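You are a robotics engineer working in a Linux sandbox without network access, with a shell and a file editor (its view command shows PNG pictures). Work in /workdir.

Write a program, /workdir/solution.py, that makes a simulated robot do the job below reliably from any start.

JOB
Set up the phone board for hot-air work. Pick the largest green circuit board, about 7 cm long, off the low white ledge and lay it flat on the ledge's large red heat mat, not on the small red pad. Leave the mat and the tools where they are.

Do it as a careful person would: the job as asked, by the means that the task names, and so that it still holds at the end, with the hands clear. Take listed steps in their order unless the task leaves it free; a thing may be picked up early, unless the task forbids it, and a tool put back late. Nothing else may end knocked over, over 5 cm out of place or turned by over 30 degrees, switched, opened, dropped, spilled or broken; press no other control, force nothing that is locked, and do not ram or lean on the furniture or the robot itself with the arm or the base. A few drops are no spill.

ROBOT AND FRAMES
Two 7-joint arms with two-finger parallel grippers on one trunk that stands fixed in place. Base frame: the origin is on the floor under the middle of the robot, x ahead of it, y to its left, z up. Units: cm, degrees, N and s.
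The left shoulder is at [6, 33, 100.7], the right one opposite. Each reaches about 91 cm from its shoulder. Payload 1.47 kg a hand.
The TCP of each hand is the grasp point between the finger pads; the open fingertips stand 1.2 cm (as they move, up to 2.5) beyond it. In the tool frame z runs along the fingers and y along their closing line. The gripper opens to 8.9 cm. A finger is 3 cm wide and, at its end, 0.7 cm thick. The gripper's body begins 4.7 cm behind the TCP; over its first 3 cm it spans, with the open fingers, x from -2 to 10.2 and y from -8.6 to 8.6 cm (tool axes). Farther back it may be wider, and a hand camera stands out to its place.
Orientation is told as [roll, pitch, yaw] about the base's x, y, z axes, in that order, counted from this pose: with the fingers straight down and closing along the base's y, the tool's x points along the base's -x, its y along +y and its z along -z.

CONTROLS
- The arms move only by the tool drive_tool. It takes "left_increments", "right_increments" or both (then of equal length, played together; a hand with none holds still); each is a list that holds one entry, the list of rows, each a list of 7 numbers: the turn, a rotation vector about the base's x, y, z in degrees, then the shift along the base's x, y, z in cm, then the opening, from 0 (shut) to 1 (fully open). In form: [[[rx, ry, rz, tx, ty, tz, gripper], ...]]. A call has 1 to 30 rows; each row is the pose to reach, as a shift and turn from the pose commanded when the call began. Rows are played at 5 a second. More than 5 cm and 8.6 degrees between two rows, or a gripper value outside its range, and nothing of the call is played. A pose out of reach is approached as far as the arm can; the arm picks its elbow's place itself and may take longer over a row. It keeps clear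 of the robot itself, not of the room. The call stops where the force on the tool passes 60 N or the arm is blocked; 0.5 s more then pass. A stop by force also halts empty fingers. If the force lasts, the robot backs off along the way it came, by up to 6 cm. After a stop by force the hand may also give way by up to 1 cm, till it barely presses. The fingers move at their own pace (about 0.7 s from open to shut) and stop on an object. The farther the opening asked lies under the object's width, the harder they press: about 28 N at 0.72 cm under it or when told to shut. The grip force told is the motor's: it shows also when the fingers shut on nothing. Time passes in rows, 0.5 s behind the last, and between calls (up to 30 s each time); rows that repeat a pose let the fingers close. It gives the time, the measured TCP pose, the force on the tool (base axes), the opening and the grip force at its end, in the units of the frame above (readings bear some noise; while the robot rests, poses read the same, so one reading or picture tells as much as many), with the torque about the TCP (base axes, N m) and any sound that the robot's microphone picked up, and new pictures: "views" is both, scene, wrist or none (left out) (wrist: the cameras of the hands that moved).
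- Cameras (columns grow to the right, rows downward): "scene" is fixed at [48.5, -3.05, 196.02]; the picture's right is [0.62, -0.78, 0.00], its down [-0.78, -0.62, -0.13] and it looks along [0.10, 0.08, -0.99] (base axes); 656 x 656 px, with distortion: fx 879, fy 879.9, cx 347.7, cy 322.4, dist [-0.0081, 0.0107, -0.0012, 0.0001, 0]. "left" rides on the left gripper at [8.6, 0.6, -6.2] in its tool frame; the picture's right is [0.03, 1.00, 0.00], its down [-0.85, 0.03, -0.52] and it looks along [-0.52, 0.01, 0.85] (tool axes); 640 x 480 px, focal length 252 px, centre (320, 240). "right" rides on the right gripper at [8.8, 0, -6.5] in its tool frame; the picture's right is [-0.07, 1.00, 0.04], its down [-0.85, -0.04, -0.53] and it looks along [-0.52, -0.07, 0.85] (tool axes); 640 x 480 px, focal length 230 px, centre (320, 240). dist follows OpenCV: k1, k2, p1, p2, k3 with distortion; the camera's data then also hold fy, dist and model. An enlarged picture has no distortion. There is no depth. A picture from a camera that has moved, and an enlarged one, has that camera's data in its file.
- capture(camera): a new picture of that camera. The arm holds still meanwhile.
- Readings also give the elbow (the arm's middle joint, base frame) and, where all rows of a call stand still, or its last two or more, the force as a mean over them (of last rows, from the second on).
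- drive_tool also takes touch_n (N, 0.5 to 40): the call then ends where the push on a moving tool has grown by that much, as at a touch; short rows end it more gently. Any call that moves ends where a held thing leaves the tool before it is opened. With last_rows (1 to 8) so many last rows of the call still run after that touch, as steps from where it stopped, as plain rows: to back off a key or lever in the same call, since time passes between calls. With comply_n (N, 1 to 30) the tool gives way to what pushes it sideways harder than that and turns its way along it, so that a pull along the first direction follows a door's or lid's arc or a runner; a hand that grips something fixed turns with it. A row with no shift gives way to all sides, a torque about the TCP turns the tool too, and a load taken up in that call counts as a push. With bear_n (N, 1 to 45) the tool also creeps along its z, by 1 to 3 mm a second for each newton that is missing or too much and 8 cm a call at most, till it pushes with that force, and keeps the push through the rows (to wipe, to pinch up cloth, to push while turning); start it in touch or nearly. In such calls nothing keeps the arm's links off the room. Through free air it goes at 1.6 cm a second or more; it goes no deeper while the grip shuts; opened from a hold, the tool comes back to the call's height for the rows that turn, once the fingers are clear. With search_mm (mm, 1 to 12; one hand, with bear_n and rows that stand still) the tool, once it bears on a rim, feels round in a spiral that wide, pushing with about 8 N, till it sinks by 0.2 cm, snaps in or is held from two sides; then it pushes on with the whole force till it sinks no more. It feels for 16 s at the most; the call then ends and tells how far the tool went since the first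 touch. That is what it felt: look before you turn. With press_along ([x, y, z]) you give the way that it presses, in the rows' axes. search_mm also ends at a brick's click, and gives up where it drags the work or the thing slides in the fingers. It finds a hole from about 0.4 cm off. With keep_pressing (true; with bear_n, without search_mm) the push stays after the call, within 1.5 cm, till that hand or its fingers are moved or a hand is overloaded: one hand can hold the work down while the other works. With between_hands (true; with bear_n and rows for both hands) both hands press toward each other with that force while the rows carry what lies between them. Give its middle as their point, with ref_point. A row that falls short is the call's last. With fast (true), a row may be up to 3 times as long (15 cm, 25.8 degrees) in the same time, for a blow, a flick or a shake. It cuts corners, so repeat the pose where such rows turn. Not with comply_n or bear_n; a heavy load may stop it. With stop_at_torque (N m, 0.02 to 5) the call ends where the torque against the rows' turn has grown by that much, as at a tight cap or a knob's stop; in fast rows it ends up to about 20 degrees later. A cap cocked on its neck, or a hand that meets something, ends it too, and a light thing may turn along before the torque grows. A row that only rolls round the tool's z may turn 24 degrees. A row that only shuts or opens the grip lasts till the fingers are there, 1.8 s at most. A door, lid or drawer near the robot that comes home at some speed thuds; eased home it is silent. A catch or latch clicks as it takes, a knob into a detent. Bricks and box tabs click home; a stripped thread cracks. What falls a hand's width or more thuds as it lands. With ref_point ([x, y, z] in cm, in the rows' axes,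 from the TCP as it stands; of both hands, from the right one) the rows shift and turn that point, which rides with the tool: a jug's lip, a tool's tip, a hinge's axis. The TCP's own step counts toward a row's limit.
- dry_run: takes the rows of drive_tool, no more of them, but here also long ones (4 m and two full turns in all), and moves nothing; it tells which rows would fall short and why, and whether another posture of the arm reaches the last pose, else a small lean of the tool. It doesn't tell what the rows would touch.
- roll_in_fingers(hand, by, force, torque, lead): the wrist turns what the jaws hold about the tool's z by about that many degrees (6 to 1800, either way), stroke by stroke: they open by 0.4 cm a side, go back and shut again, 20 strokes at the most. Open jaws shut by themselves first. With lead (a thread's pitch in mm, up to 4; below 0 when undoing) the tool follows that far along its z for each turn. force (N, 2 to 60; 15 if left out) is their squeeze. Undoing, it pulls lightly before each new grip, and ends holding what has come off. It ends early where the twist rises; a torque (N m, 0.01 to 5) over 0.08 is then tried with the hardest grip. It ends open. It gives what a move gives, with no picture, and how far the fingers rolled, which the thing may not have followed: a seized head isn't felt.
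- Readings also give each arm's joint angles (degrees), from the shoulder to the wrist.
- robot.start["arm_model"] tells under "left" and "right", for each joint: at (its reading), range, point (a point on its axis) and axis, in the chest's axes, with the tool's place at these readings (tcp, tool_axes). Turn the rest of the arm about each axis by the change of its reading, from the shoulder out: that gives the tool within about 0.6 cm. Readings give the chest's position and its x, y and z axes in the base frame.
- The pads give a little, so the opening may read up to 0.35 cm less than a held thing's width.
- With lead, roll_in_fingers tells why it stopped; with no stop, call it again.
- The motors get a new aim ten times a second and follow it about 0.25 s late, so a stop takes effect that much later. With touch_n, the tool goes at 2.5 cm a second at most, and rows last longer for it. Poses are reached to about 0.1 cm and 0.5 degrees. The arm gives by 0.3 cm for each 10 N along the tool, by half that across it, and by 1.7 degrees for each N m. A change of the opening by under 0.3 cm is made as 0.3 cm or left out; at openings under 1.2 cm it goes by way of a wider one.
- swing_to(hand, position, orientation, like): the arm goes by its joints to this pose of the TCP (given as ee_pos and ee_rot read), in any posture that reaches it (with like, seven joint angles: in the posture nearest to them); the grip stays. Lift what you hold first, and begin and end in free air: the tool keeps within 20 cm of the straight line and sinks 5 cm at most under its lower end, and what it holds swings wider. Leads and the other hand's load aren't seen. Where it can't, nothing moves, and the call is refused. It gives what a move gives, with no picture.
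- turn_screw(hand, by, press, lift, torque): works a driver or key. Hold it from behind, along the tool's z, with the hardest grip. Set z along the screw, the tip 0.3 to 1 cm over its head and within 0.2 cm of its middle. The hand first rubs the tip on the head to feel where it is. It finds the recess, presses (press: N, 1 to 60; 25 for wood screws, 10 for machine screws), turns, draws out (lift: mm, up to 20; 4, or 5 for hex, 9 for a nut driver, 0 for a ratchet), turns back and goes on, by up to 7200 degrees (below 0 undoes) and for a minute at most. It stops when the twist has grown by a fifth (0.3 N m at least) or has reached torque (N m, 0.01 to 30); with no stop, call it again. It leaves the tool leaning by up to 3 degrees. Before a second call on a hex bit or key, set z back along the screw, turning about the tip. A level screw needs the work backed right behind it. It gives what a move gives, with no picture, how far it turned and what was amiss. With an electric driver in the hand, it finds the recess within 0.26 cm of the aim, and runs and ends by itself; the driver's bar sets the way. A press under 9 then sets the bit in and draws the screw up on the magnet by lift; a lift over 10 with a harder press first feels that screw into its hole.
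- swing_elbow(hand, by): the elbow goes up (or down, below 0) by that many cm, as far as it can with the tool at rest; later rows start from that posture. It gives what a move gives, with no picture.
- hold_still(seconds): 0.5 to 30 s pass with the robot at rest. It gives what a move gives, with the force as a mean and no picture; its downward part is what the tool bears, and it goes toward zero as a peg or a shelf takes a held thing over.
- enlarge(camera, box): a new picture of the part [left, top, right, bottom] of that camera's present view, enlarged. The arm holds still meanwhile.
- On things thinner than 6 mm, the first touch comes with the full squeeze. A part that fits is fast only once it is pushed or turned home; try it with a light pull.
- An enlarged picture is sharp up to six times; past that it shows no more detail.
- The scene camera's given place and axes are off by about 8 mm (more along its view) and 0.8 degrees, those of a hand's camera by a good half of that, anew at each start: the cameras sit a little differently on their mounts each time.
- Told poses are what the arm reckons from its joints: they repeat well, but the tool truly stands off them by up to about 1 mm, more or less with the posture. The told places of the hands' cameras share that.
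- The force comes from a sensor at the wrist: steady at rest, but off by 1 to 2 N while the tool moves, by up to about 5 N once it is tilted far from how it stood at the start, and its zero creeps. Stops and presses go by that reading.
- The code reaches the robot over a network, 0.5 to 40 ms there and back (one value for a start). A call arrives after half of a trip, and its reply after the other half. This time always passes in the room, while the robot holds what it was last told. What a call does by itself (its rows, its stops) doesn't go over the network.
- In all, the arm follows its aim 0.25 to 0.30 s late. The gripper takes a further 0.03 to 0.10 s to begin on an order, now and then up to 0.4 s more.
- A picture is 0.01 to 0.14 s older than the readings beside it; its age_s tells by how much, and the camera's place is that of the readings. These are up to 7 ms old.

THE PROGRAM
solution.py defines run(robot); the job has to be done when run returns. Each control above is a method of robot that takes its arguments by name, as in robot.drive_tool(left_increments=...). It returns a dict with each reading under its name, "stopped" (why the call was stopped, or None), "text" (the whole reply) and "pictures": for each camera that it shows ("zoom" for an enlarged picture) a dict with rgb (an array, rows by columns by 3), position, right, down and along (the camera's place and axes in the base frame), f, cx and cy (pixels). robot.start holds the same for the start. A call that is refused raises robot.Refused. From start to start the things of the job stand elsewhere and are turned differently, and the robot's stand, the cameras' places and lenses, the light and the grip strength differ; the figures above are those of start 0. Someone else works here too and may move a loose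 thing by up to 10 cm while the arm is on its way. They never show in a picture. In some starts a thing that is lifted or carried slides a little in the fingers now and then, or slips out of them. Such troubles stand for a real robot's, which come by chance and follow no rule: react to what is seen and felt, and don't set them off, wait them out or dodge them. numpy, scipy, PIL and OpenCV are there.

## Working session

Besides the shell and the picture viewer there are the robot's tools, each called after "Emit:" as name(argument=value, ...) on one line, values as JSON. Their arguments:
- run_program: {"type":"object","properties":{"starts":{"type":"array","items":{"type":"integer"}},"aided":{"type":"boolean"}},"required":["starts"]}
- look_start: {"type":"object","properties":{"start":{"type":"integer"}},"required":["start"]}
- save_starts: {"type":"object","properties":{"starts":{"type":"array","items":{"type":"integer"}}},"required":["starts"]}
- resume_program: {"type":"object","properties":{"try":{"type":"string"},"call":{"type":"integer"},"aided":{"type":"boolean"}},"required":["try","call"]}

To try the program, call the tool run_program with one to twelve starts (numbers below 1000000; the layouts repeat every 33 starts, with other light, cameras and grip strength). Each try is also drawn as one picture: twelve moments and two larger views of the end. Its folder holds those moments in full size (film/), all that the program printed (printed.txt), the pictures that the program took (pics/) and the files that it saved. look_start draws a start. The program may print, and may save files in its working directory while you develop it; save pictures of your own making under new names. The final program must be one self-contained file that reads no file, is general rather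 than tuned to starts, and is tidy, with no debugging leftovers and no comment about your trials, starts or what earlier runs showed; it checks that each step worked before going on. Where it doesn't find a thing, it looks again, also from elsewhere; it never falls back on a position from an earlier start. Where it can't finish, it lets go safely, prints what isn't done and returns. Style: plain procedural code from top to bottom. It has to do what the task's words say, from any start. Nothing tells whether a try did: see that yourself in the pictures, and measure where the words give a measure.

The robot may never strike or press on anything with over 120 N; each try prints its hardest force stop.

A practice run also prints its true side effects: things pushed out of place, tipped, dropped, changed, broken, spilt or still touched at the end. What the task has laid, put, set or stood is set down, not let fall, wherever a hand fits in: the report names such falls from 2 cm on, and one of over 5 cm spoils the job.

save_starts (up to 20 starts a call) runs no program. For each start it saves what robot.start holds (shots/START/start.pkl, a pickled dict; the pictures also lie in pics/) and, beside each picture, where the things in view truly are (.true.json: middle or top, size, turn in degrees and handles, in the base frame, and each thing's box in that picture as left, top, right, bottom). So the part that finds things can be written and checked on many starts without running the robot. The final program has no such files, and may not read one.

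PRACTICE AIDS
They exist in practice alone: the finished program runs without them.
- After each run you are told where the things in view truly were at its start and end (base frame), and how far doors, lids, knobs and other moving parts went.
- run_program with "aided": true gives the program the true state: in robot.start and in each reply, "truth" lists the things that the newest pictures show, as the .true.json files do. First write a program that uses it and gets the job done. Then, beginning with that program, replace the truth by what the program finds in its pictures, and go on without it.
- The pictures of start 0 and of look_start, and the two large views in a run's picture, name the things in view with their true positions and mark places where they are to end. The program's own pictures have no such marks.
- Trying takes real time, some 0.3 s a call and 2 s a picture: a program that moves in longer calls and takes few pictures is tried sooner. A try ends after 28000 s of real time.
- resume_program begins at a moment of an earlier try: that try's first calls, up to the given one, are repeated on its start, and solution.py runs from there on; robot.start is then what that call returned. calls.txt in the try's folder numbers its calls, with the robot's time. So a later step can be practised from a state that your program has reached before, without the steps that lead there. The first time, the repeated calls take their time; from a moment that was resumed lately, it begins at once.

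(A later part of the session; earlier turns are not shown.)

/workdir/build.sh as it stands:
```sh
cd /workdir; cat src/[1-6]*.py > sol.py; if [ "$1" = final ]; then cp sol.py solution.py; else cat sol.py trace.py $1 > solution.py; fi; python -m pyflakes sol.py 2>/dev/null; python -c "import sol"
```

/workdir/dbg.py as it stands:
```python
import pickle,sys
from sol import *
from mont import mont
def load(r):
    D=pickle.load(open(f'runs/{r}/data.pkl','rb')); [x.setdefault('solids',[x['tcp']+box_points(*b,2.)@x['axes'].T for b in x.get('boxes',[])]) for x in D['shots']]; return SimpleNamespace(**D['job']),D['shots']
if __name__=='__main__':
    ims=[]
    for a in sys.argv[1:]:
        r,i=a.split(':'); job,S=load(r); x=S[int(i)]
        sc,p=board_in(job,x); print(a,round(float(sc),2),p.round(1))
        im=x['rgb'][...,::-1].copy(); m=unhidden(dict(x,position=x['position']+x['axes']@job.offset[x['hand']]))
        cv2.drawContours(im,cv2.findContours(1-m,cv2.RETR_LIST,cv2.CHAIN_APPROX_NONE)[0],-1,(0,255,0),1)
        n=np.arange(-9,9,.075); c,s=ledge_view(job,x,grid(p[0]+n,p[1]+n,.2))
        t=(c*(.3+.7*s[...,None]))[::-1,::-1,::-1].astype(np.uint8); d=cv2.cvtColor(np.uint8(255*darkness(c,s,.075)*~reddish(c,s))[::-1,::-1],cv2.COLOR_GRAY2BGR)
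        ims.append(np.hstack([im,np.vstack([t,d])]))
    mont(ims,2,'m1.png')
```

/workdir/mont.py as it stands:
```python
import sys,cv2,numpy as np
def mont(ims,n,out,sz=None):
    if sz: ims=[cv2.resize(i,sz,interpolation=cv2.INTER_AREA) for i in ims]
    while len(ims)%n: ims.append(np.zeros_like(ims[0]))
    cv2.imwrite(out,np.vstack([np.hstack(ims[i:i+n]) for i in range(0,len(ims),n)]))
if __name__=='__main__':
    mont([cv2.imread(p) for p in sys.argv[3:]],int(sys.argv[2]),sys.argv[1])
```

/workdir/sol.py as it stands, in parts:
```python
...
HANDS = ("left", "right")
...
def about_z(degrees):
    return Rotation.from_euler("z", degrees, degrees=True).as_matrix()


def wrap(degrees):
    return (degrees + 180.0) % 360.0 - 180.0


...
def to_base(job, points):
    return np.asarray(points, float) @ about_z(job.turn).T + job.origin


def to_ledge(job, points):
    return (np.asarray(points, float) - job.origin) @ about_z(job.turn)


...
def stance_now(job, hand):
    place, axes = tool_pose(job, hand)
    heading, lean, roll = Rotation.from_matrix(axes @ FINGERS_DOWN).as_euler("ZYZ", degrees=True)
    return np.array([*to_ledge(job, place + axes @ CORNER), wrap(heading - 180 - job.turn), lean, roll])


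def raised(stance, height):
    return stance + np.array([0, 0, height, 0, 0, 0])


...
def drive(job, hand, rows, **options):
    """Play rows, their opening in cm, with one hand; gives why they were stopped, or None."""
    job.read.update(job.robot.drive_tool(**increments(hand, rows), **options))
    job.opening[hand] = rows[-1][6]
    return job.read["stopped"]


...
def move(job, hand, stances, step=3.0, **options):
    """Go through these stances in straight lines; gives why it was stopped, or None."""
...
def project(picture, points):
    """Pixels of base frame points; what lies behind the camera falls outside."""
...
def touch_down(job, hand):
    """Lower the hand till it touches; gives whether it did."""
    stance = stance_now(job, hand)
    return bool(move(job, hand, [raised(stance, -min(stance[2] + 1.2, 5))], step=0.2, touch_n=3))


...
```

Emit:
run_program(starts=[46,36], aided=true)

```text
start 46: the program ran to its end; ended at 74 s after 45 calls; force stops 0; side effects: the hand isn't clear of donor board; picture: runs/018_start46/film.png
truly, at the start (base frame, cm): donor board middle [72.5, -31.3, 72.4], turned -174.0 degrees; worn heat mat top [71.4, 28.5, 72.4], turned 73.0 degrees; old toothbrush middle [71.1, 36.2, 73.1], turned 35.0 degrees; blue port board middle [79.1, 20.1, 78.0], turned -31.0 degrees; SIM reader flex cable middle [80.1, 17.0, 78.0], turned 43.0 degrees; buzzer module middle [82.4, 41.1, 78.3], turned -72.0 degrees; camera bracket middle [85.7, 30.7, 78.2], turned -71.0 degrees; headphone jack board middle [82.7, 44.4, 78.0], turned -36.0 degrees; used paper wipe middle [88.3, 34.4, 78.1], its own corners [[85.6, 37.0, 78.0], [88.2, 30.6, 78.0], [91.0, 31.8, 78.0], [88.5, 38.2, 78.0]], 100% lying open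; side key board middle [86.1, 44.0, 78.0], turned -54.0 degrees; display label card middle [86.6, 15.0, 78.0], turned -19.0 degrees; steel connector bracket middle [89.2, 38.6, 78.1], turned 9.0 degrees; cracked screen glass middle [88.0, 42.5, 78.6], turned 13.0 degrees; touch flex cable middle [89.0, 40.0, 78.0], turned 47.0 degrees; black SIM tray middle [89.3, 18.5, 78.1], turned 0.0 degrees; slim screwdriver middle [88.7, 42.7, 78.3], turned -43.0 degrees
truly, at the end (base frame, cm): donor board middle [64.4, -31.6, 72.4], turned -173.0 degrees; worn heat mat top [71.4, 28.5, 72.4], turned 73.0 degrees; old toothbrush middle [71.1, 36.2, 73.1], turned 35.0 degrees; scratched circuit board middle [83.8, -46.6, 77.8], turned -79.0 degrees; UV curing lamp middle [86.5, -33.9, 82.1], turned -87.0 degrees; UV start key middle [86.2, -37.8, 86.7], slid to -0.0 (shut 0.0, open 0.2); blue port board middle [79.1, 20.1, 78.0], turned -31.0 degrees; clear wrapper film middle [73.5, -6.3, 72.4], its own corners [[69.6, -3.8, 72.9], [71.5, -10.5, 72.2], [77.5, -8.9, 72.2], [75.6, -2.2, 73.0]], 100% lying open; warmer dial middle [82.4, -11.0, 82.8], turned to 0.0 degrees (shut 0.0, open 270.0); buzzer module middle [82.4, 41.1, 78.3], turned -72.0 degrees; SIM reader flex cable middle [80.1, 17.0, 78.0], turned 43.0 degrees; camera bracket middle [85.7, 30.7, 78.2], turned -71.0 degrees; precision screwdriver middle [66.2, -2.2, 73.1], turned -147.0 degrees; headphone jack board middle [82.7, 44.4, 78.0], turned -36.0 degrees; port cover middle [84.1, 44.9, 78.1], turned 50.0 degrees; charger power switch middle [93.9, -19.4, 79.6], turned to -0.0 degrees (shut 0.0, open 24.0)
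truly, parts that move: warmer power switch turns from 0 (shut) to 24 (open) degrees: -0 at the start, -0 to -0 on the way, -0 at the end; warmer dial turns from 0 (shut) to 270 (open) degrees: 0 at the start, 0 to 0 on the way, 0 at the end; UV start key slides from 0 (shut) to 2 (open) mm: -0 at the start, -0 to -0 on the way, -0 at the end; charger power switch turns from 0 (shut) to 24 (open) degrees: -0 at the start, -0 to -0 on the way, -0 at the end
seen [  11.25   -34.625 -178.5  ]
touch [10.94, -34.33, 0.32, 1.04, 45.0, 0.5] w 1.37 f 0.0 F [0.4, 0.2, 0.6] ose now lies on the row's line, as far along as the tool got
slid [4.79, -34.31, 0.33, -1.59, 45.2, 0.1] w 1.37 f 0.1 F [1.4, 0.3, 4.0] None
goal [  5.    -34.625   0.   ] -3.0 seen [   5.325  -34.625 -178.5  ] ([5.41, -34.66, 0.2], np.float64(-178.8))
seen [   5.25   -34.625 -180.   ]
touch [6.6, -34.65, 0.32, 0.51, 44.8, 0.1] w 1.37 f 0.0 F [0.4, 0.1, 0.0] ose now lies on the row's line, as far along as the tool got
slid [2.62, -34.66, 0.31, -0.75, 45.1, 0.0] w 1.37 f 0.2 F [3.0, 0.2, 3.7] None
goal [  1.2   -34.625   0.   ] -1.5 seen [   3.15   -34.625 -175.5  ] ([3.21, -34.65, 0.2], np.float64(-174.8))
seen [   3.15   -34.625 -175.5  ]
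True
touch [0.87, -34.69, -0.2, 4.77, 28.1, -0.37] w 5.79 f 0.1 F [0.1, 0.1, 0.4] ose now lies on the row's line, as far along as the tool got
grip [0.84, -34.8, 0.1, 4.77, 28.1, -0.37] w 4.08 f 0.1 F [0.2, 0.1, 0.1] None
lift [4.88, -34.78, 1.3, 4.99, 28.0, -0.56] w 4.08 f 0.0 F [-0.1, 0.1, -0.1] None
([3.21, -34.65, 0.2], np.float64(-175.8))
The board lies flat on the large red mat.

start 36: the program ran to its end; ended at 86 s after 47 calls; force stops 0; side effects: the hand isn't clear of donor board; picture: runs/018_start36/film.png
truly, at the start (base frame, cm): donor board middle [48.8, -36.3, 73.3], turned -129.0 degrees; worn heat mat top [50.4, 10.3, 73.3], turned -111.0 degrees; blue port board middle [59.0, 4.0, 78.9], turned -39.0 degrees; SIM reader flex cable middle [59.4, 0.8, 79.0], turned 34.0 degrees; old toothbrush middle [50.2, 2.6, 74.0], turned -148.0 degrees; display label card middle [65.7, -2.1, 78.9], turned -27.0 degrees; camera bracket middle [67.0, 13.6, 79.1], turned -79.0 degrees; black SIM tray middle [68.9, 1.1, 79.0], turned -8.0 degrees; blue SIM tray middle [71.2, 3.7, 79.0], turned -18.0 degrees; red laminating pad middle [51.1, -12.8, 73.4], turned -74.0 degrees; used paper wipe middle [70.2, 16.9, 79.0], its own corners [[67.9, 19.9, 78.9], [69.5, 13.2, 78.9], [72.4, 13.9, 78.9], [70.8, 20.6, 78.9]], 100% lying open; white loudspeaker middle [72.1, 0.4, 79.0], turned -11.0 degrees; opened phone middle [54.8, -18.8, 79.0], turned -95.0 degrees; vibration motor middle [72.5, -1.3, 79.0], turned 6.0 degrees; silicone repair mat middle [73.2, 10.6, 78.8], turned -95.0 degrees; UV start key middle [57.8, -54.2, 87.6], slid to -0.0 (shut 0.0, open 0.2)
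truly, at the end (base frame, cm): donor board middle [38.0, -35.5, 73.3], turned -177.0 degrees; worn heat mat top [50.4, 10.3, 73.3], turned -111.0 degrees; clear wrapper film middle [49.7, -21.3, 73.3], its own corners [[46.2, -18.3, 73.8], [47.1, -25.2, 73.1], [53.2, -24.4, 73.1], [52.4, -17.5, 73.8]], 100% lying open; precision screwdriver middle [43.0, -16.2, 74.0], turned -156.0 degrees; warmer dial middle [57.8, -27.2, 83.7], turned to 0.0 degrees (shut 0.0, open 270.0); opened phone middle [54.8, -18.8, 79.0], turned -95.0 degrees; buzzer module middle [65.2, 24.4, 79.2], turned -80.0 degrees; warmer power switch middle [58.8, -22.8, 83.8], turned to -0.0 degrees (shut 0.0, open 24.0); blue port board middle [59.0, 4.0, 78.9], turned -39.0 degrees; old toothbrush middle [50.2, 2.6, 74.0], turned -148.0 degrees; headphone jack board middle [66.0, 27.6, 78.9], turned -44.0 degrees; camera bracket middle [67.0, 13.6, 79.1], turned -79.0 degrees; UV curing lamp middle [58.6, -50.5, 83.0], turned -95.0 degrees; port cover middle [67.5, 27.9, 79.0], turned 42.0 degrees; red laminating pad middle [51.1, -12.8, 73.4], turned -74.0 degrees; SIM reader flex cable middle [59.4, 0.8, 79.0], turned 34.0 degrees
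truly, parts that move: UV start key slides from 0 (shut) to 2 (open) mm: -0 at the start, -0 to -0 on the way, -0 at the end; warmer power switch turns from 0 (shut) to 24 (open) degrees: -0 at the start, -0 to -0 on the way, -0 at the end; warmer dial turns from 0 (shut) to 270 (open) degrees: 0 at the start, 0 to 0 on the way, 0 at the end; charger power switch turns from 0 (shut) to 24 (open) degrees: -0 at the start, -0 to -0 on the way, -0 at the end
seen [  14.1    -31.275 -123.   ]
touch [13.65, -30.82, 0.22, 28.57, 54.8, -0.07] w 1.36 f 0.6 F [-0.2, -0.2, 0.9] ose now lies on the row's line, as far along as the tool got
slid [9.92, -30.81, 0.22, 2.72, 54.7, -0.21] w 1.36 f 0.1 F [0.0, -0.2, 0.1] None
goal [  5.    -31.275   0.   ] -57.0 seen [  10.2    -31.425 -147.   ] ([10.39, -31.41, 0.1], np.float64(-146.2))
seen [  10.2   -31.35 -148.5 ]
touch [11.37, -31.42, 0.22, 16.79, 44.9, -0.1] w 1.4 f 0.0 F [-0.3, -0.4, 0.9] ose now lies on the row's line, as far along as the tool got
slid [2.12, -32.06, 0.22, -16.69, 44.6, 0.1] w 1.4 f 0.1 F [0.1, -0.4, 4.0] None
goal [  1.2  -31.35   0.  ] -33.0 seen [   3.225  -31.425 -171.   ] ([3.37, -31.51, 0.1], np.float64(-171.2))
seen [   3.3  -31.5 -171. ]
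True
touch [0.99, -31.88, -0.29, 9.35, 27.7, 0.0] w 5.8 f 0.1 F [-0.1, 0.0, 0.8] ose now lies on the row's line, as far along as the tool got
grip [1.02, -31.88, 0.01, 9.35, 27.7, 0.0] w 4.12 f 0.1 F [-0.4, 0.1, 0.1] None
lift [5.05, -31.91, 1.21, 9.25, 27.7, 0.0] w 4.12 f 0.1 F [-0.1, 0.1, 0.3] None
([3.37, -31.51, 0.1], np.float64(-171.2))
The board lies flat on the large red mat.
```

```bash
cd /workdir && cat runs/018_start36/log.txt | cut -c1-150; python - <<'E'
from dbg import *
ims=[]
for r in ('018_start46','018_start36'):
    job,S=load(r); print(len(S))
    for x in S[-4:-1:2]:
        p=project(x,to_base(job,[1.5,-34.6 if '46' in r else -31.5,0])).astype(int)
        c=x['rgb'][max(p[1]-80,0):p[1]+70,max(p[0]-110,0):p[0]+110,::-1]
        ims.append(cv2.resize(c,(660,450),interpolation=cv2.INTER_CUBIC))
mont(ims,2,'m1.png')
E
```

```text
 21.4 survey 26 -> [14.2, -30.8, -123.0] z 73.20 turn -5.8 ends [-48.25  32.75] bench 16.3
 33.7 board_in  -> (0.70 [14.1, -31.3, -123.0]) shot 4
 38.6 drive right -> ): the force on the tool cha w 1.40/1.36 f 0.6 at [13.65, -30.82, 0.22] F [-0. -0.  1.]
 39.8 drive right -> None w 1.40/1.36 f 0.5 at [13.66, -30.81, 0.19] F [-0. -1.  4.]
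 45.5 drive right -> None w 1.40/1.36 f 0.0 at [9.84, -30.79, 0.22] F [-0.  0.  2.]
 46.2 drive right -> None w 1.40/1.36 f 0.1 at [9.92, -30.81, 0.22] F [ 0. -0.  0.]
 49.9 board_in  -> (0.83 [10.2, -31.4, -147.0]) shot 5
 53.3 board_in  -> (0.68 [10.2, -31.4, -148.5]) shot 6
 57.9 drive right -> ): the force on the tool cha w 1.40/1.40 f 0.0 at [11.37, -31.42, 0.22] F [-0. -0.  1.]
 59.1 drive right -> None w 1.40/1.40 f 0.1 at [11.38, -31.43, 0.2] F [-1. -1.  5.]
 65.6 drive right -> None w 1.40/1.36 f 0.0 at [3.59, -31.98, 0.21] F [ 3. -1.  5.]
 67.5 drive right -> None w 1.40/1.40 f 0.1 at [2.12, -32.06, 0.22] F [ 0. -0.  4.]
 71.2 board_in  -> (0.85 [3.2, -31.4, -171.0]) shot 7
 75.0 board_in  -> (0.88 [3.3, -31.5, -171.0]) shot 8
 79.8 drive right -> ): the force on the tool cha w 5.80/5.80 f 0.1 at [0.99, -31.88, -0.29] F [-0.  0.  1.]
10
10
```

View /workdir/m1.png

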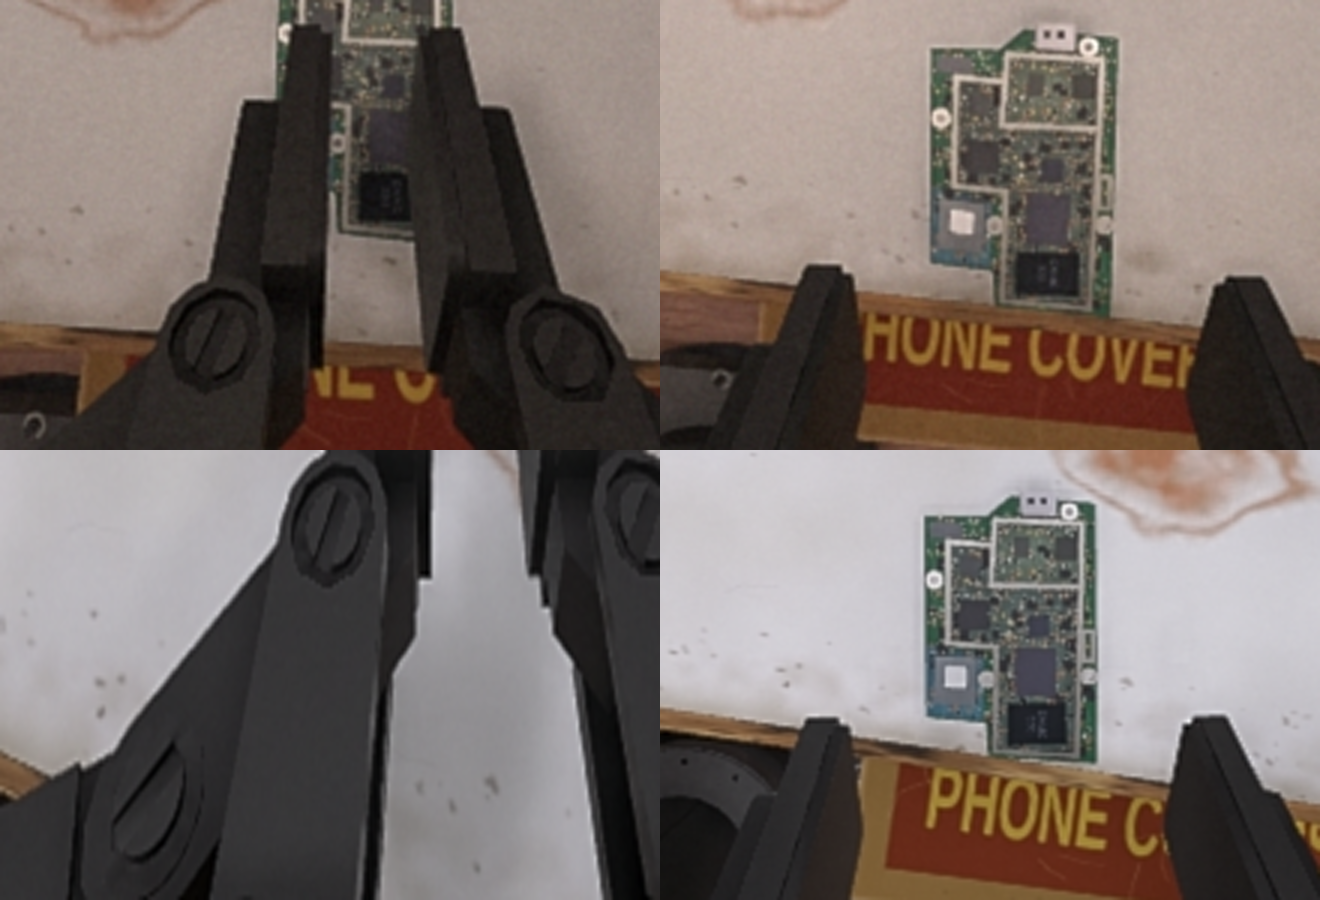

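```bash
cd /workdir && tail -12 runs/018_start46/calls.txt; cat > expbase.py <<'E'

def _truth(job,hand):
    for c in (hand,'scene'):
        r=job.robot.capture(camera=c); o=[t for t in r.get('truth',[]) if t['name']=='donor board']
        if o: return np.array([*to_ledge(job,o[0]['centre']),o[0]['yaw']-job.turn]).round(2)
def _st(job,hand,tag):
    print(tag,stance_now(job,hand).round(2).tolist()[:4],'w',job.read[hand+'_gripper_width'],'f',job.read[hand+'_grasp_force'],'F',job.read[hand+'_force'],(job.read['stopped'] or '')[:60])
def _resume(job,run):
    D=_pk.load(open('/workdir/runs/%s/data.pkl'%run,'rb'))['job']; rd=dict(D['read']); rd.update(job.robot.start)
    vars(job).update(D); job.read=rd
    for h in HANDS: job.opening[h]=rd[h+'_gripper_width']
E
cat expbase.py - > exp4.py <<'E'
def lay_board_on_mat(job):
    _resume(job,'018_start46'); hand='right'
    b=_truth(job,hand); print(b)
    B=dict(bear_n=4,press_along=[0,0,-1])
    for a in (1.5,.3,-.1,-.3,-.6,-1):
        st=np.array([a,b[1]+7,0,0,28,0]); job.opening[hand]=1.4
        move(job,hand,[raised(st,1)]); touch_down(job,hand); drive(job,hand,[[0]*6+[1.4]]*8,**B); _st(job,hand,'feel'); move(job,hand,[raised(st,1)])
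    st=np.array([b[0]+4.2,b[1]-.6,0,0,12,0]); move(job,hand,[raised(st,1)]); touch_down(job,hand)
    drive(job,hand,[[0]*6+[1.4]]*4,**B); _st(job,hand,'down')
    for k in range(4):
        move(job,hand,[stance_now(job,hand)-[.7,0,0,0,0,0]],step=.1,**B); _st(job,hand,'push'); print(_truth(job,hand))
E
sh build.sh exp4.py
```

```text
34 59.2 s drive_tool
35 59.3 s capture
36 60.2 s capture
37 60.3 s dry_run
38 63.1 s drive_tool
39 63.1 s capture
40 65.8 s drive_tool
41 67.8 s drive_tool
42 70.6 s drive_tool
43 73.5 s drive_tool
44 73.5 s capture
45 73.6 s capture
```

Emit:
resume_program(try="018_start46", call=45, aided=true)

```text
start 46: the program ran to its end; ended at 124 s after 36 calls; force stops 0; side effects: donor board is still touched; picture: runs/019_start46/film.png
truly, at the start (base frame, cm): donor board middle [72.5, -31.3, 72.4], turned -174.0 degrees; worn heat mat top [71.4, 28.5, 72.4], turned 73.0 degrees; old toothbrush middle [71.1, 36.2, 73.1], turned 35.0 degrees; blue port board middle [79.1, 20.1, 78.0], turned -31.0 degrees; SIM reader flex cable middle [80.1, 17.0, 78.0], turned 43.0 degrees; buzzer module middle [82.4, 41.1, 78.3], turned -72.0 degrees; camera bracket middle [85.7, 30.7, 78.2], turned -71.0 degrees; headphone jack board middle [82.7, 44.4, 78.0], turned -36.0 degrees; used paper wipe middle [88.3, 34.4, 78.1], its own corners [[85.6, 37.0, 78.0], [88.2, 30.6, 78.0], [91.0, 31.8, 78.0], [88.5, 38.2, 78.0]], 100% lying open; side key board middle [86.1, 44.0, 78.0], turned -54.0 degrees; display label card middle [86.6, 15.0, 78.0], turned -19.0 degrees; steel connector bracket middle [89.2, 38.6, 78.1], turned 9.0 degrees; cracked screen glass middle [88.0, 42.5, 78.6], turned 13.0 degrees; touch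 flex cable middle [89.0, 40.0, 78.0], turned 47.0 degrees; black SIM tray middle [89.3, 18.5, 78.1], turned 0.0 degrees; slim screwdriver middle [88.7, 42.7, 78.3], turned -43.0 degrees
truly, at the end (base frame, cm): donor board middle [64.4, -31.6, 72.4], turned -173.0 degrees; worn heat mat top [71.4, 28.5, 72.4], turned 73.0 degrees; old toothbrush middle [71.1, 36.2, 73.1], turned 35.0 degrees; scratched circuit board middle [83.8, -46.6, 77.8], turned -79.0 degrees; UV curing lamp middle [86.5, -33.9, 82.1], turned -87.0 degrees; UV start key middle [86.2, -37.8, 86.7], slid to -0.0 (shut 0.0, open 0.2); blue port board middle [79.1, 20.1, 78.0], turned -31.0 degrees; clear wrapper film middle [73.5, -6.3, 72.4], its own corners [[69.6, -3.8, 72.9], [71.5, -10.5, 72.2], [77.5, -8.9, 72.2], [75.6, -2.2, 73.0]], 100% lying open; warmer dial middle [82.4, -11.0, 82.8], turned to 0.0 degrees (shut 0.0, open 270.0); buzzer module middle [82.4, 41.1, 78.3], turned -72.0 degrees; SIM reader flex cable middle [80.1, 17.0, 78.0], turned 43.0 degrees; camera bracket middle [85.7, 30.7, 78.2], turned -71.0 degrees; headphone jack board middle [82.7, 44.4, 78.0], turned -36.0 degrees; charger power switch middle [93.9, -19.4, 79.6], turned to -0.0 degrees (shut 0.0, open 24.0); keypad phone middle [90.2, -50.9, 78.3], turned -60.0 degrees; phone back cover middle [90.2, -50.9, 79.1], turned -60.0 degrees
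truly, parts that move: warmer power switch turns from 0 (shut) to 24 (open) degrees: -0 at the start, -0 to -0 on the way, -0 at the end; warmer dial turns from 0 (shut) to 270 (open) degrees: 0 at the start, 0 to 0 on the way, 0 at the end; UV start key slides from 0 (shut) to 2 (open) mm: -0 at the start, -0 to -0 on the way, -0 at the end; charger power switch turns from 0 (shut) to 24 (open) degrees: -0 at the start, -0 to -0 on the way, -0 at the end
[   3.21  -34.65    0.2  -175.75]
feel [1.49, -27.59, 0.14, 0.48] w 1.37 f 0.0 F [-1.4, -0.2, 4.0] 
feel [0.3, -27.55, 0.15, -0.03] w 1.37 f 0.1 F [-1.4, 0.2, 3.9] 
feel [-0.1, -27.58, 0.19, -0.38] w 1.37 f 0.0 F [-1.2, -0.3, 4.0] 
feel [-0.25, -27.61, 0.19, 0.26] w 1.41 f 0.0 F [-1.4, -0.2, 4.0] 
feel [-0.68, -27.62, 0.04, 0.26] w 1.41 f 0.0 F [-2.0, 0.1, 3.9] 
feel [-1.02, -27.65, -0.15, 0.26] w 1.41 f 0.7 F [-1.6, -1.0, 3.9] 
down [7.42, -35.25, 0.15, -0.15] w 1.41 f 0.2 F [-2.0, -0.2, 3.9] 
push [7.05, -35.24, 0.15, -0.15] w 1.41 f 0.0 F [2.3, 0.3, 4.1] 
[   3.21  -34.65    0.2  -175.75]
push [6.48, -35.23, 0.16, -0.05] w 1.41 f 0.0 F [5.0, 0.3, 3.0] 
[   3.21  -34.65    0.2  -175.75]
push [6.44, -35.27, 0.16, -0.47] w 1.41 f 0.2 F [14.7, 0.5, 3.0] 
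[   3.21  -34.65    0.2  -175.75]
push [6.43, -35.27, 0.16, -0.54] w 1.41 f 0.0 F [25.9, 0.6, 3.0] 
[   3.21  -34.65    0.2  -175.75]
The board lies flat on the large red mat.
```

```bash
cd /workdir && ls -tr . runs | tr '\n' ' '; for r in runs/00[0-6]*; do echo "== $r"; head -c 1300 $r/printed.txt; done; python -c "import mujoco"; grep -A25 'donor board' shots/0/pics/000_scene.true.json | tr -d ' \n' | cut -c1-600
```

```text
.: start0 pics shots tab.py mont.py dev.py g1.py base.py t1.py t2.py t3.py NOTES.md m2.png exp9.py exp.py t4.py t6.py src build.sh trace.py pl.py exp2.py t5.py t7.py t8.py src_bak16 dbg.py t9.py ed.py exp3.py m1.png expbase.py exp4.py sol.py solution.py runs  runs: 002_start0 003_start0 004_start0 005_start0 006_start0 007_start2 007_start0 008_start2 008_start0 009_start19 009_start7 009_start10 009_start3 009_start8 009_start18 010_start10 010_start15 011_start13 011_start2 012_start7 012_start3 012_start8 012_start19 013_start19 014_start19 014_start16 015_start19 016_start4 016_start6 016_start0 016_start5 016_start9 016_start1 017_start5 017_start18 017_start40 017_start41 017_start36 017_start46 018_start46 018_start36 019_start46 == runs/002_start0
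<class 'list'> [{'name': 'donor board', 'centre': [70.2, -11.5, 72.3], 'size': [6.8, 4.3, 0.4], 'yaw': 21.0, 'tilt': 0, 'foot_top_z': [72.1, 72.4]}, {'name': 'worn heat mat', 'top': [70.2, 24.8, 72.3], 'size': [17.0
go right [74.54 -9.84 76.34] -> [66.92, -11.71, 83.82] [-1.4, 16.4, 10.8] F [0.1, 0.0, 0.4] w 8.89 0.1 None t 1.8
dict_keys(['stopped', 'text', 'taken', 'truth', 'pictures'])
taken
3.00 times; it has an f, cx and cy of its own {'position': array([ 60.27, -12.7 ,  92.45]), 'right': array([-0.1342,  0.988 , -0.0772]), 'down': array([0.9515, 0.1502, 0.2685]), 'along': array([ 0.2769, -0.0375, -0.9601]), 'f': 690.6, 'cx': 320.0, 'cy': 240.0, 'age_s': 0.126} (480, 640, 3)
go right [ 70.2 -11.5  80.3] -> [70.18, -11.51, 80.3] [-0.4, 0.2, 21.4] F [-0.3, 0.2, 0.0] w 8.89 0.1 None t 3.1
go right [ 70.2 -11.5  75.3] -> [70.2, -11.45, 75.24] [0.3, -0.1, 20.9] F [-0.1, 0.2, 0.4] w 8.89 0.1 None t 4.0
go right [ 70.2 -11.5  78.3] -> [70.19, -11.54, 78.37] [0.3, -0.2, 20.9] F [0.0, 0.2, -0.2] w 8.89 0.1 None t 5.0
go right [ 70.2 -23.5  75.8] -> [70.2, -23.38, 75.8] [-0.3, -0.1, -0.1] F [0.1, -0.1, 0.0] w 8.89 0.1 None t 7.3
go right [ 70.2 -23.5  72.8] -> [70.23, -23.49, 73.32] [0.1, 0.3, -0.1] F [-0.3, 0.1, 0.5] w 8.89 0.4 stopped in row 20 (right hand): the force on the tool cha== runs/003_start0
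===== 0 0
go right [ 70.2  -11.5   79.02] -> [70.26, -11.57, 79.09] [-0.1, 0.2, 20.9] F [-0.1, 0.1, -0.1] w 6.69 0.1 None t 2.8
go right [ 70.2  -11.5   75.02] -> [70.14, -11.38, 74.96] [0.1, -0.3, 20.9] F [0.1, 0.0, 0.2] w 6.69 0.1 None t 4.5
go right [ 70.2  -11.5   73.32] -> [70.15, -11.47, 74.05] [0.0, -0.2, 20.9] F [-0.2, 0.2, 0.6] w 6.69 0.3 stopped in row 7 (right hand): the force on the tool changed by as much as was asked; the commanded pose now lies on the row's line, as far along as the tool got t 6.4
low 0.02982494218575482
grip [70.2, -11.41, 74.7] [0.1, 0.3, 3.4] 3.46 0.2 None
go right [ 70.2  -11.41  77.7 ] -> [70.15, -11.45, 77.46] [0.0, 0.0, 21.0] F [0.0, 0.1, 0.0] w 3.38 0.1 None t 10.9
{'name': 'donor board', 'centre': [70.2, -11.7, 72.3], 'size': [6.8, 4.3, 0.4], 'yaw': 21.0, 'tilt': 0, 'foot_top_z': [72.1, 72.4]}
go right [ 72.   -24.    77.45] -> [72.0, -24.02, 77.45] [0.3, 0.1, -9.9] F [0.0, 0.2, 0.1] w 3.38 0.0 None t 12.8
{'name': 'donor board', 'centre': [70.2, -11.7, 72.3], 'size': [6.8, 4.3, 0.4], 'yaw': 21.0, 'tilt': 0, 'foot_top_z': [72.1, 72.4]}
go right [ 72.   -24.    73.75] -> [72.05, -23.97, 74.58] [0.2, 0.0, -9.9] F [-0.2, 0.0, 0.3] w 3.46 0.1 stopped in row 17 (right hand): the force on the tool changed by as much as was asked; the commanded p== runs/004_start0
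#===== 0 0 bear
go right [ 70.2  -11.5   79.11] -> [70.25, -11.47, 79.12] [0.1, 0.0, 21.0] F [0.4, -0.1, 0.4] w 6.27 0.0 None t 2.0
go right [ 70.2  -11.5   75.11] -> [70.14, -11.46, 75.08] [0.0, 0.0, 20.9] F [-0.1, 0.1, 0.1] w 6.27 0.1 None t 2.9
go right [ 70.2  -11.5   73.41] -> [70.22, -11.57, 74.13] [0.0, 0.0, 20.9] F [0.0, 0.1, 0.8] w 6.27 0.3 stopped in row 7 (right hand): the force on the tool changed by as much as was asked; the commanded pose now lies on the row's line, as far along as the tool got t 4.9
#low [ 70.22 -11.57  74.13] 0.01528502502881679
#grip [70.27, -11.51, 74.64] [-0.1, -0.4, 4.4] 3.38 0.8 None
go right [ 70.27 -11.51  77.64] -> [70.2, -11.55, 77.38] [-0.2, 0.1, 21.3] F [0.0, 0.1, -0.1] w 3.38 0.0 None t 9.0
# 3.38 None {'name': 'donor board', 'centre': [70.2, -11.7, 72.3], 'size': [6.8, 4.3, 0.4], 'yaw': 21.0, 'tilt': 0, 'foot_top_z': [72.1, 72.4]}
go right [ 72.   -24.    77.45] -> [71.95, -23.95, 77.37] [0.3, -0.3, -10.0] F [-0.3, 0.4, -0.2] w 3.38 0.1 None t 10.9
# 3.38 None {'name': 'donor board', 'centre': [70.2, -11.7, 72.3], 'size': [6.8, 4.3, 0.4], 'yaw': 21.0, 'tilt': 0, 'foot_top_z': [72.1, 72.4]}
go right [ 72.   -24.    73.75] -> [72.08, -24.02, 74.57] [-0.2, 0.1, -9.9] F [-0.3, -0.1, 0.6] w 3.38 0.1 stopped in row 18 (right hand): the forc== runs/005_start0
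#===== 0 0 4 0
go right [ 70.2  -11.5   79.22] -> [70.19, -11.48, 79.28] [0.3, 0.0, 21.0] F [-0.1, 0.2, 0.5] w 5.81 0.0 None t 2.0
go right [ 70.2  -11.5   75.22] -> [70.19, -11.46, 75.16] [-0.3, -0.2, 21.0] F [-0.1, 0.2, 0.2] w 5.81 0.1 None t 2.9
go right [ 70.2  -11.5   73.52] -> [70.22, -11.56, 74.25] [-0.2, -0.1, 21.0] F [-0.1, -0.1, 1.0] w 5.81 0.0 stopped in row 8 (right hand): the force on the tool changed by as much as was asked; the commanded pose now lies on the row's line, as far along as the tool got t 5.0
#   grip [70.24, -11.43, 74.73] [0.2, 0.3, 4.4] 0.0 22.0  ([70.7, -12.3, 72.3], 21.0, 0)
go right [ 70.24 -11.43  76.73] -> [70.21, -11.5, 76.16] [-0.2, 0.1, 20.9] F [-0.1, 0.1, 0.0] w 0.0 19.7 stopped in row 3 (right hand): the held thing left the tool; the commanded pose is now the measured one t 9.3
#   lift [70.21, -11.5, 76.16] [-0.1, 0.1, 0.0] 0.0 19.7 row 3 (right hand): the held thing left ([70.6, -12.3, 72.3], 21.0, 0)
go right [ 72.   -24.    76.45] -> [72.0, -23.99, 76.49] [0.2, -0.1, -10.0] F [0.1, 0.1, 0.0] w 0.0 20.1 None t 11.3
#   carry [72.0, -23.99, 76.49] [0.1, 0.1, 0.0] 0.0 20.1  ([70.6, -12.3, 72.3], 21.0, 0)
go right [ 72.   -24.    73.75] -> [72.03, -24.03, 74.55] [-0.2, 0.1, -9.8] F [0.1, 0.1, 0.4] w 0.0 20.6 stopped in row 12 (right hand): == runs/006_start0
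#===== 0
go right [ 70.2  -11.5   79.33] -> [70.22, -11.37, 79.38] [0.0, 0.2, 20.9] F [-0.1, 0.2, 0.4] w 5.21 0.1 None t 2.0
go right [ 70.2  -11.5   75.33] -> [70.17, -11.57, 75.26] [0.1, -0.1, 21.3] F [0.1, 0.0, 0.0] w 5.21 0.1 None t 2.9
go right [ 70.2  -11.5   73.63] -> [70.19, -11.58, 74.35] [0.1, -0.1, 20.7] F [-0.2, 0.1, 0.6] w 5.21 0.0 stopped in row 7 (right hand): the force on the tool changed by as much as was asked; the commanded pose now lies on the row's line, as far along as the tool got t 4.9
#   4.4 74.45 [0.1, 2.9] 4.45 0.1  
#   4.35 74.48 [0.2, 2.6] 4.37 0.3  
#   4.3 74.49 [-0.1, 2.7] 4.33 0.6  
#   4.25 74.48 [-0.3, 2.7] 4.26 0.7  
#   4.2 74.49 [0.1, 2.8] 4.22 0.6  
#   4.15 74.49 [-0.2, 3.2] 4.14 0.4  
#   4.1 74.5 [0.1, 3.1] 4.1 0.1  
#   4.05 74.5 [0.1, 3.2] 4.07 0.7  
#   3.4 74.66 [0.1, 3.7] 3.38 0.7  
#   3.3 74.66 [0.0, 2.9] 3.34 0.1  
#   3.25 74.65 [0.0, 2.8] 3.27 0.2  
#   3.2 74.68 [0.0, 2.6] 3.19 0.7  
#   3.15 74.7 [-0.1, 2.9] 3.15 0.8  
#   3.1 74.7 [0.2, 3.8] 3.12 1.8  
go right [ 70.27 -11.59  75.7 ] -> [70.14, -11.53, 75.52] [0.0, -0.1, 21.0] F [0.0, 0.2, -0.1] w 3.08 0.0 None t 45.1
#   lift 75.52 [0.2, -0.1] 3.08 0.0  ([70.2, -11.6, 72.3], 21.0, 0)
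go right [ 70.27 -11.59  74.2 ] -> [70.31, -11.53, 74.76] [-0.1, -0.1, 21.0] F [0.2, 0.3, {"time_s":0.0,"things":[{"name":"donorboard","centre":[70.2,-11.5,72.3],"size":[6.8,4.3,0.4],"yaw":21.0,"tilt":0,"foot_top_z":[72.1,72.4],"box":[473,331,513,382]},{"name":"wornheatmat","top":[70.2,24.8,72.3],"size":[17.0,12.0],"yaw":-84.0,"box":[195,98,385,267]},{"name":"precisionscrewdriver","centre":[70.1,0.1,73.0],"size":[13.3,1.9,1.9],"yaw":-145.0,"tilt":1,"foot_top_z":[72.0,74.0],"box":[421,261,437,354]},{"name":"clearwrapperfilm","centre":[77.7,-3.7,72.3],"corners":[[81.7,-6.0,72.1],[79.6,0.5,72.9],[73.7,-1.3,72.8],[75.8,-7.9,72.1]],"top_z":73.0,"own_corners":[[73.7,-1.3,72.8],[75.8,-7.9
```

```bash
cd /workdir; for r in runs/007_start0 runs/008_start0; do echo == $r; grep -v '^go' $r/printed.txt | cut -c1-110 | head -24; done; cat exp2.py; tail -25 exp9.py | cut -c1-160
```

```text
== runs/007_start0
# -30 0 -1.5 low -0.00 0.20  0.0 22.3 lift 0.0
# -30 0 -1 low 0.01 0.24 pop 0.0 22.5 lift 0.0
# -30 0 -0.5 low 0.02 0.17 pop 0.0 22.3 lift 0.0
# -30 0 0 low -0.02 0.20 pop 0.0 22.1 lift 0.0
# -30 0 0.5 low 0.01 0.18 pop 0.0 22.0 lift 0.0
# -42 0 -1.5 low 0.01 0.10  3.04 24.0 lift 0.0
# -42 0 -1 low -0.00 0.10  3.23 28.0 lift 3.19 3.19 3.19 3.19 3.19 tilt 0
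# -42 0 -0.5 low 0.01 0.18 pop 0.0 22.0 lift 0.0
# -42 0 0 low 0.01 0.10  3.15 26.1 lift 3.15 3.15 3.15 3.15 0.0
# -42 0 0.5 low 0.01 0.19 pop 0.0 21.7 lift 0.0
# -30 1 0 low 0.01 0.07  6.19 27.5 lift 6.16 0.0
# -30 1 0.4 low -0.00 0.06  6.19 27.1 lift 6.19 0.0
# -30 1 0.75 low 0.01 0.07  6.19 27.6 lift 6.19 6.19 6.19 6.19 6.19 tilt 1
# -30 1 1.1 low 0.03 0.22  1.98 4.6 lift 0.0
# -30 1 1.5 low 0.01 0.07  0.0 19.1 lift 0.0
# -42 1 0 low 0.00 0.10  6.23 27.9 lift 6.23 6.23 6.23 6.23 6.23 tilt 1
# -42 1 0.4 low 0.01 0.09  6.19 27.4 lift 6.23 6.19 6.23 6.23 6.19 tilt 1
# -42 1 0.75 low -0.01 0.06  6.19 28.2 lift 6.19 6.19 6.19 6.19 6.19 tilt 1
# -42 1 1.1 low 0.00 0.08 pop 0.0 21.6 lift 0.0
# -42 1 1.5 low -0.01 0.06 pop 0.0 22.0 lift 0.0
# -20 0 -0.6 low 0.02 0.10  3.15 27.7 lift 3.15 3.15 3.15 3.15 3.15 tilt 1
# -20 1 0.75 low 0.00 0.08  6.19 27.9 lift 6.19 6.19 6.08 0.0
# -10 1 0.75 low 0.00 0.06  6.19 27.7 lift 6.19 6.19 6.19 6.19 0.0
# 0 1 0.75 low 0.03 0.32 pop 0.0 22.0 lift 0.0
== runs/008_start0
# -20 0 -0.5 low 0.01 -0.00 4.25:4.26/1 4.19:4.10/6 lift 5.9 6 6 6 6 5 6 tilt 0
# -20 0 0 low 0.01 -0.00 4.25:4.26/0 4.19:4.26/1 4.13:4.10/6 lift 6.0 5 6 6 6 6 6 tilt 0
# -20 0 -0.8 low 0.00 0.10 3.30:3.69/0! 3.30:3.27/0 3.24:3.23/2 3.18:3.19/7 lift 7.0 7 5 0
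# -20 0 -0.3 low 0.00 0.11 3.30:4.03/0! 3.30:3.19/5 lift 0.1
# -32 0 -0.5 low 0.00 0.02 4.25:4.14/5 lift 5.5 6 5 5 5 5 5 tilt 0
# -32 0 0 low 0.02 0.00 4.25:4.29/1 4.19:4.10/6 lift 6.7 6 6 6 6 7 6 tilt 0
# -32 0 -0.8 low 0.01 0.07 3.30:3.61/0! 3.30:3.19/4 lift 4.3 4 4 4 4 5 5 tilt 0
# -32 0 -0.3 low 0.01 0.12 3.30:3.99/0! 3.30:3.31/0 3.24:3.19/7 lift 6.7 6 6 6 6 6 6 tilt 0
# -44 0 -0.5 low 0.00 0.01 4.25:4.37/0 4.19:4.22/1 4.13:4.14/0! 4.13:4.10/6 lift 5.2 5 6 5 5 5 5 tilt 0
# -44 0 0 low 0.03 0.00 4.25:4.29/1 4.19:4.22/2! 4.19:4.14/6 lift 5.0 4 5 5 5 5 4 tilt 0
# -44 0 -0.8 low 0.00 0.09 3.30:3.34/0 3.24:3.27/0! 3.24:3.27/0! 3.24:3.76/0! 3.24:3.23/6 lift 6.4 6 7 6 6 6 6
# -44 0 -0.3 low 0.03 0.09 3.30:3.69/0! 3.30:3.23/6 lift 5.9 6 5 6 5 6 6 tilt 1
# -12 1 0.2 low 0.01 0.02 6.30:6.35/2 lift 2.2 2 2 2 2 2 2 tilt 0
# -12 1 0.5 low -0.03 0.01 6.30:6.31/1! 6.30:6.35/1 6.24:6.31/2 lift 0.0
# -12 1 0.8 low 0.00 0.04 6.30:6.31/0! 6.30:6.31/1 6.24:6.31/1 6.18:6.23/1! 6.18:6.23/1 lift 0.1
# -12 1 1.1 low -0.02 0.05 6.30:6.27/0! 6.30:6.38/2 6.24:6.27/1! 6.24:6.27/1! 6.24:6.27/0! lift 0.1
# -25 1 0.2 low 0.01 0.04 6.30:6.08/3 lift 0.1
# -25 1 0.5 low 0.01 0.06 6.30:6.31/0! 6.30:6.31/0! 6.30:6.31/1 6.24:6.27/0 6.18:6.27/1 lift 0.0
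# -25 1 0.8 low 0.00 0.04 6.30:6.31/0! 6.30:6.27/1! 6.30:6.35/1 6.24:6.27/1! 6.24:6.27/1! lift 0.0
# -25 1 1.1 low 0.00 0.03 6.30:6.31/1! 6.30:6.31/1! 6.30:6.31/1 6.24:6.31/1 6.18:6.23/2 lift 0.1
# -40 1 0.2 low 0.01 0.01 6.30:6.42/1 6.24:6.19/0 6.18:6.16/0 6.12:6.12/0 6.06:5.93/3 lift 0.1
# -40 1 0.5 low 0.04 0.03 6.30:6.23/11! 6.30:6.31/0! 6.30:6.31/1 6.24:6.31/1 6.18:6.23/2 lift 1.7 2 2 2 2 2 2 
# -40 1 0.8 low 0.03 0.03 6.30:6.23/9! 6.30:6.27/0! 6.30:6.31/0 6.24:6.27/2 6.18:6.27/1 lift 0.0
# -40 1 1.1 low -0.01 0.04 6.30:6.31/0! 6.30:6.35/0 6.24:6.23/0 6.18:6.23/1 6.12:6.19/2! lift 1.8 2 2 2 1 2 2 

def lay_board_on_mat(job):
    pictures = job.robot.start["pictures"]
    job.first_shots = {hand: shot_of(job, hand, pictures[hand]) for hand in HANDS}
    fit_front_edge(job, [pictures["scene"], *job.first_shots.values()], np.arange(-70.0, 71, 2), 30, 0.5)
    for hand in HANDS: ready_hand(job, hand)
    board = survey(job, 26); f=open('exp.txt','w')
    for i in range(20):
        bear,lev=((4,1),(7,1),(4,8),(7,8))[i%4]
        for k in range(5):
            if board is None: board=search(job,-15)
            hand, stance, shift = approach(job, board, 0)
            if shift is not None: slide(job,hand,stance,shift)
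            aimed_at, board = board, spot_board(job, [take_shot(job, hand)])
            if board is not None and np.linalg.norm((board-aimed_at)[:2])<.5: break
        m0=np.array(job.read[hand+'_moment']); come_down(job,hand,stance); out=[hand[0],'bear %2d.%d'%(bear,lev)]
        ax=about_z(job.turn+stance[3])[:,0]
        grip=4.28
        for k in range(9):
            q=drive(job,hand,[[0]*6+[w] for w in [5.35]*3*(k==0)+[grip+.7]*3+[grip+.35]*3+[grip]*3],bear_n=bear,press_along=[0,0,-1])
            w,g=job.read[hand+'_gripper_width'],job.read[hand+'_grasp_force']
            out+=['%.2f/%.2f:%.0f%s'%(grip,w,g,'!' if q else '')]
            if w<4.14 or not q and g>3.5: break
            grip-=.025
        job.opening[hand]=w-lev/100
        move(job,hand,[raised(stance,1.2)],step=.4); out+=['lift %.2f:%.0f'%(job.read[hand+'_gripper_width'],job.read[hand+'_grasp_force'])]
        for k in range(2):
            if holds(job,hand):
                move(job,hand,[raised(stance,1.2)+[0,d,0,0,0,0] for d in (-4,0,-4,0,-4,0)],step=2); out+=['%.0f'%job.read[hand+'_grasp_force']]
        out+=['OK' if holds(job,hand) else 'FAIL']
        let_go(job,hand); board=spot_board(job,[take_shot(job,hand)]); del _S[6:]
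        print(*out,file=f,flush=True)
        if i<3: snap()
        z=touch_down(job,h,s,w); out=['lean',lean,'err %.1f %.1f %.0f'%(ex,ey,eh),'bear',bear]
        for k in range(5):
            ws=([5.6]*2+[5.25]*2 if k==0 else [])+[g+.7]*3+[g+.35]*3+[g]*4
            q=drive(job,h,[[0]*6+[x] for x in ws],bear_n=float(bear),press_along=[0,0,-1])
            f=job.read[h+'_grasp_force']
            out+=['%.2f:%.2f/%.0f%s'%(g,job.read[h+'_gripper_width'],f,'!' if q else '')]
            if q: continue
            if f>3: break
            if k<4: g-=.05
        move(job,h,[stance_now(job,h)+[0,0,1.2,0,0]],g,step=.4); out+=['lift',round(job.read[h+'_grasp_force'])]
        b0=to_ledge(job,truth(st,'precision screwdriver')['centre'])[1]-20
        hd=rng.uniform(-40,20)
        for db in (6,-6,6,0):
            if job.read[h+'_grasp_force']<1: break
            move(job,h,[[7,b0+db,1.2,hd,lean]],g,step=2); out+=[round(job.read[h+'_grasp_force'])]
        if job.read[h+'_grasp_force']>=1:
            if i<2: snap()
            touch_down(job,h,stance_now(job,h),g); drive(job,h,[[0]*6+[5.5]]*2)
        else: out+=['LOST']
        move(job,h,[stance_now(job,h)+[0,0,6,0,0]],6); c,yaw=snap()
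        if i>1: shots.pop()
        print('#',*out)
    pickle.dump(D,open('data.pkl','wb'))
    print('\n'*3000)
```

```bash
cd /workdir && grep -n capture runs/018_start46/calls.txt runs/018_start36/calls.txt | cut -d: -f3 | tr '\n' ';'; cat expbase.py - > exp5.py <<'E'
def trial(job,hand,kind,lean,bear,cmd,off,home):
    b=_truth(job,hand); yaw=b[3]
    loc={'rim':(off,0,0),'can':(off,.05,0),'len':(-.1,off,0)}[kind]; w0={'rim':5.6,'can':4.0,'len':7.9}[kind]
    h=wrap(2*(yaw+90*(kind=='len')-HB))/2+HB
    st=np.array([*([*b[:2],0]+about_z(yaw)@loc),h,lean,0]); job.opening[hand]=w0
    move(job,hand,[raised(st,1.0)]*3); touch_down(job,hand)
    B=dict(bear_n=bear,press_along=[0,0,-1])
    ws=[w0]*4+[w for w in np.arange(cmd+.35,w0-.3,.35)[::-1] for k in range(3)]+[cmd]*6
    q=drive(job,hand,[[0]*6+[w] for w in ws],**B)
    R=lambda:'%.2f:%.0f'%(job.read[hand+'_gripper_width'],job.read[hand+'_grasp_force'])
    out=[kind,lean,bear,cmd,off,'|',R()+('!'+q[q.find(')')+7:][:22] if q else ''),'z%.2f'%stance_now(job,hand)[2]]
    job.opening[hand]=min(cmd,job.read[hand+'_gripper_width']-.01)
    held=lambda:job.read[hand+'_grasp_force']>1.5 and job.read[hand+'_gripper_width']>2.5
    if held():
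        move(job,hand,[raised(st,1.0)],step=.4); out+=['lift',R()]
        hs=np.array([*home[:2],1,h+np.clip(wrap(2*(home[2]-yaw))/2,-20,20),lean,0])
        for k in range(2):
            if held(): move(job,hand,[hs+[0,d,0,0,0,0] for d in (4,0,4,0,4,0)],step=2); out+=[R()]
    out+=['OK' if held() else 'FAIL']
    if held(): touch_down(job,hand)
    drive(job,hand,[[0]*6+[w0]]*2); move(job,hand,[raised(stance_now(job,hand),1)])
    print(*out,file=open('exp.txt','a'))
def lay_board_on_mat(job):
    _resume(job,RUN)
    for t in TRIALS: trial(job,'right',*t,HOME)
E
cat exp5.py - > e.py <<'E'
RUN='018_start46'; HOME=(7,-33,-30); HB=20
TRIALS=[('can',l,b,c,-.6) for l in (28,45) for b in (4,10) for c in (3.3,2.7) for k in range(2)]+[('rim',l,b,4.27,0) for l in (45,55) for b in (2,6) for k in range(2)]+[('len',l,b,5.6,.6) for l in (35,45,55) for b in (4,10) for k in range(2)]
E
sh build.sh e.py
```

```text
5 10.6 s capture;8 13.1 s capture;11 19.3 s capture;14 21.8 s capture;17 30.4 s capture;24 44.1 s capture;25 45.1 s capture;28 46.9 s capture;35 59.3 s capture;36 60.2 s capture;39 63.1 s capture;44 73.5 s capture;45 73.6 s capture;5 10.1 s capture;8 12.7 s capture;11 18.8 s capture;14 21.4 s capture;17 33.7 s capture;25 49.9 s capture;26 50.9 s capture;29 53.3 s capture;37 71.2 s capture;38 72.2 s capture;41 75.0 s capture;46 85.7 s capture;47 85.7 s capture;
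```

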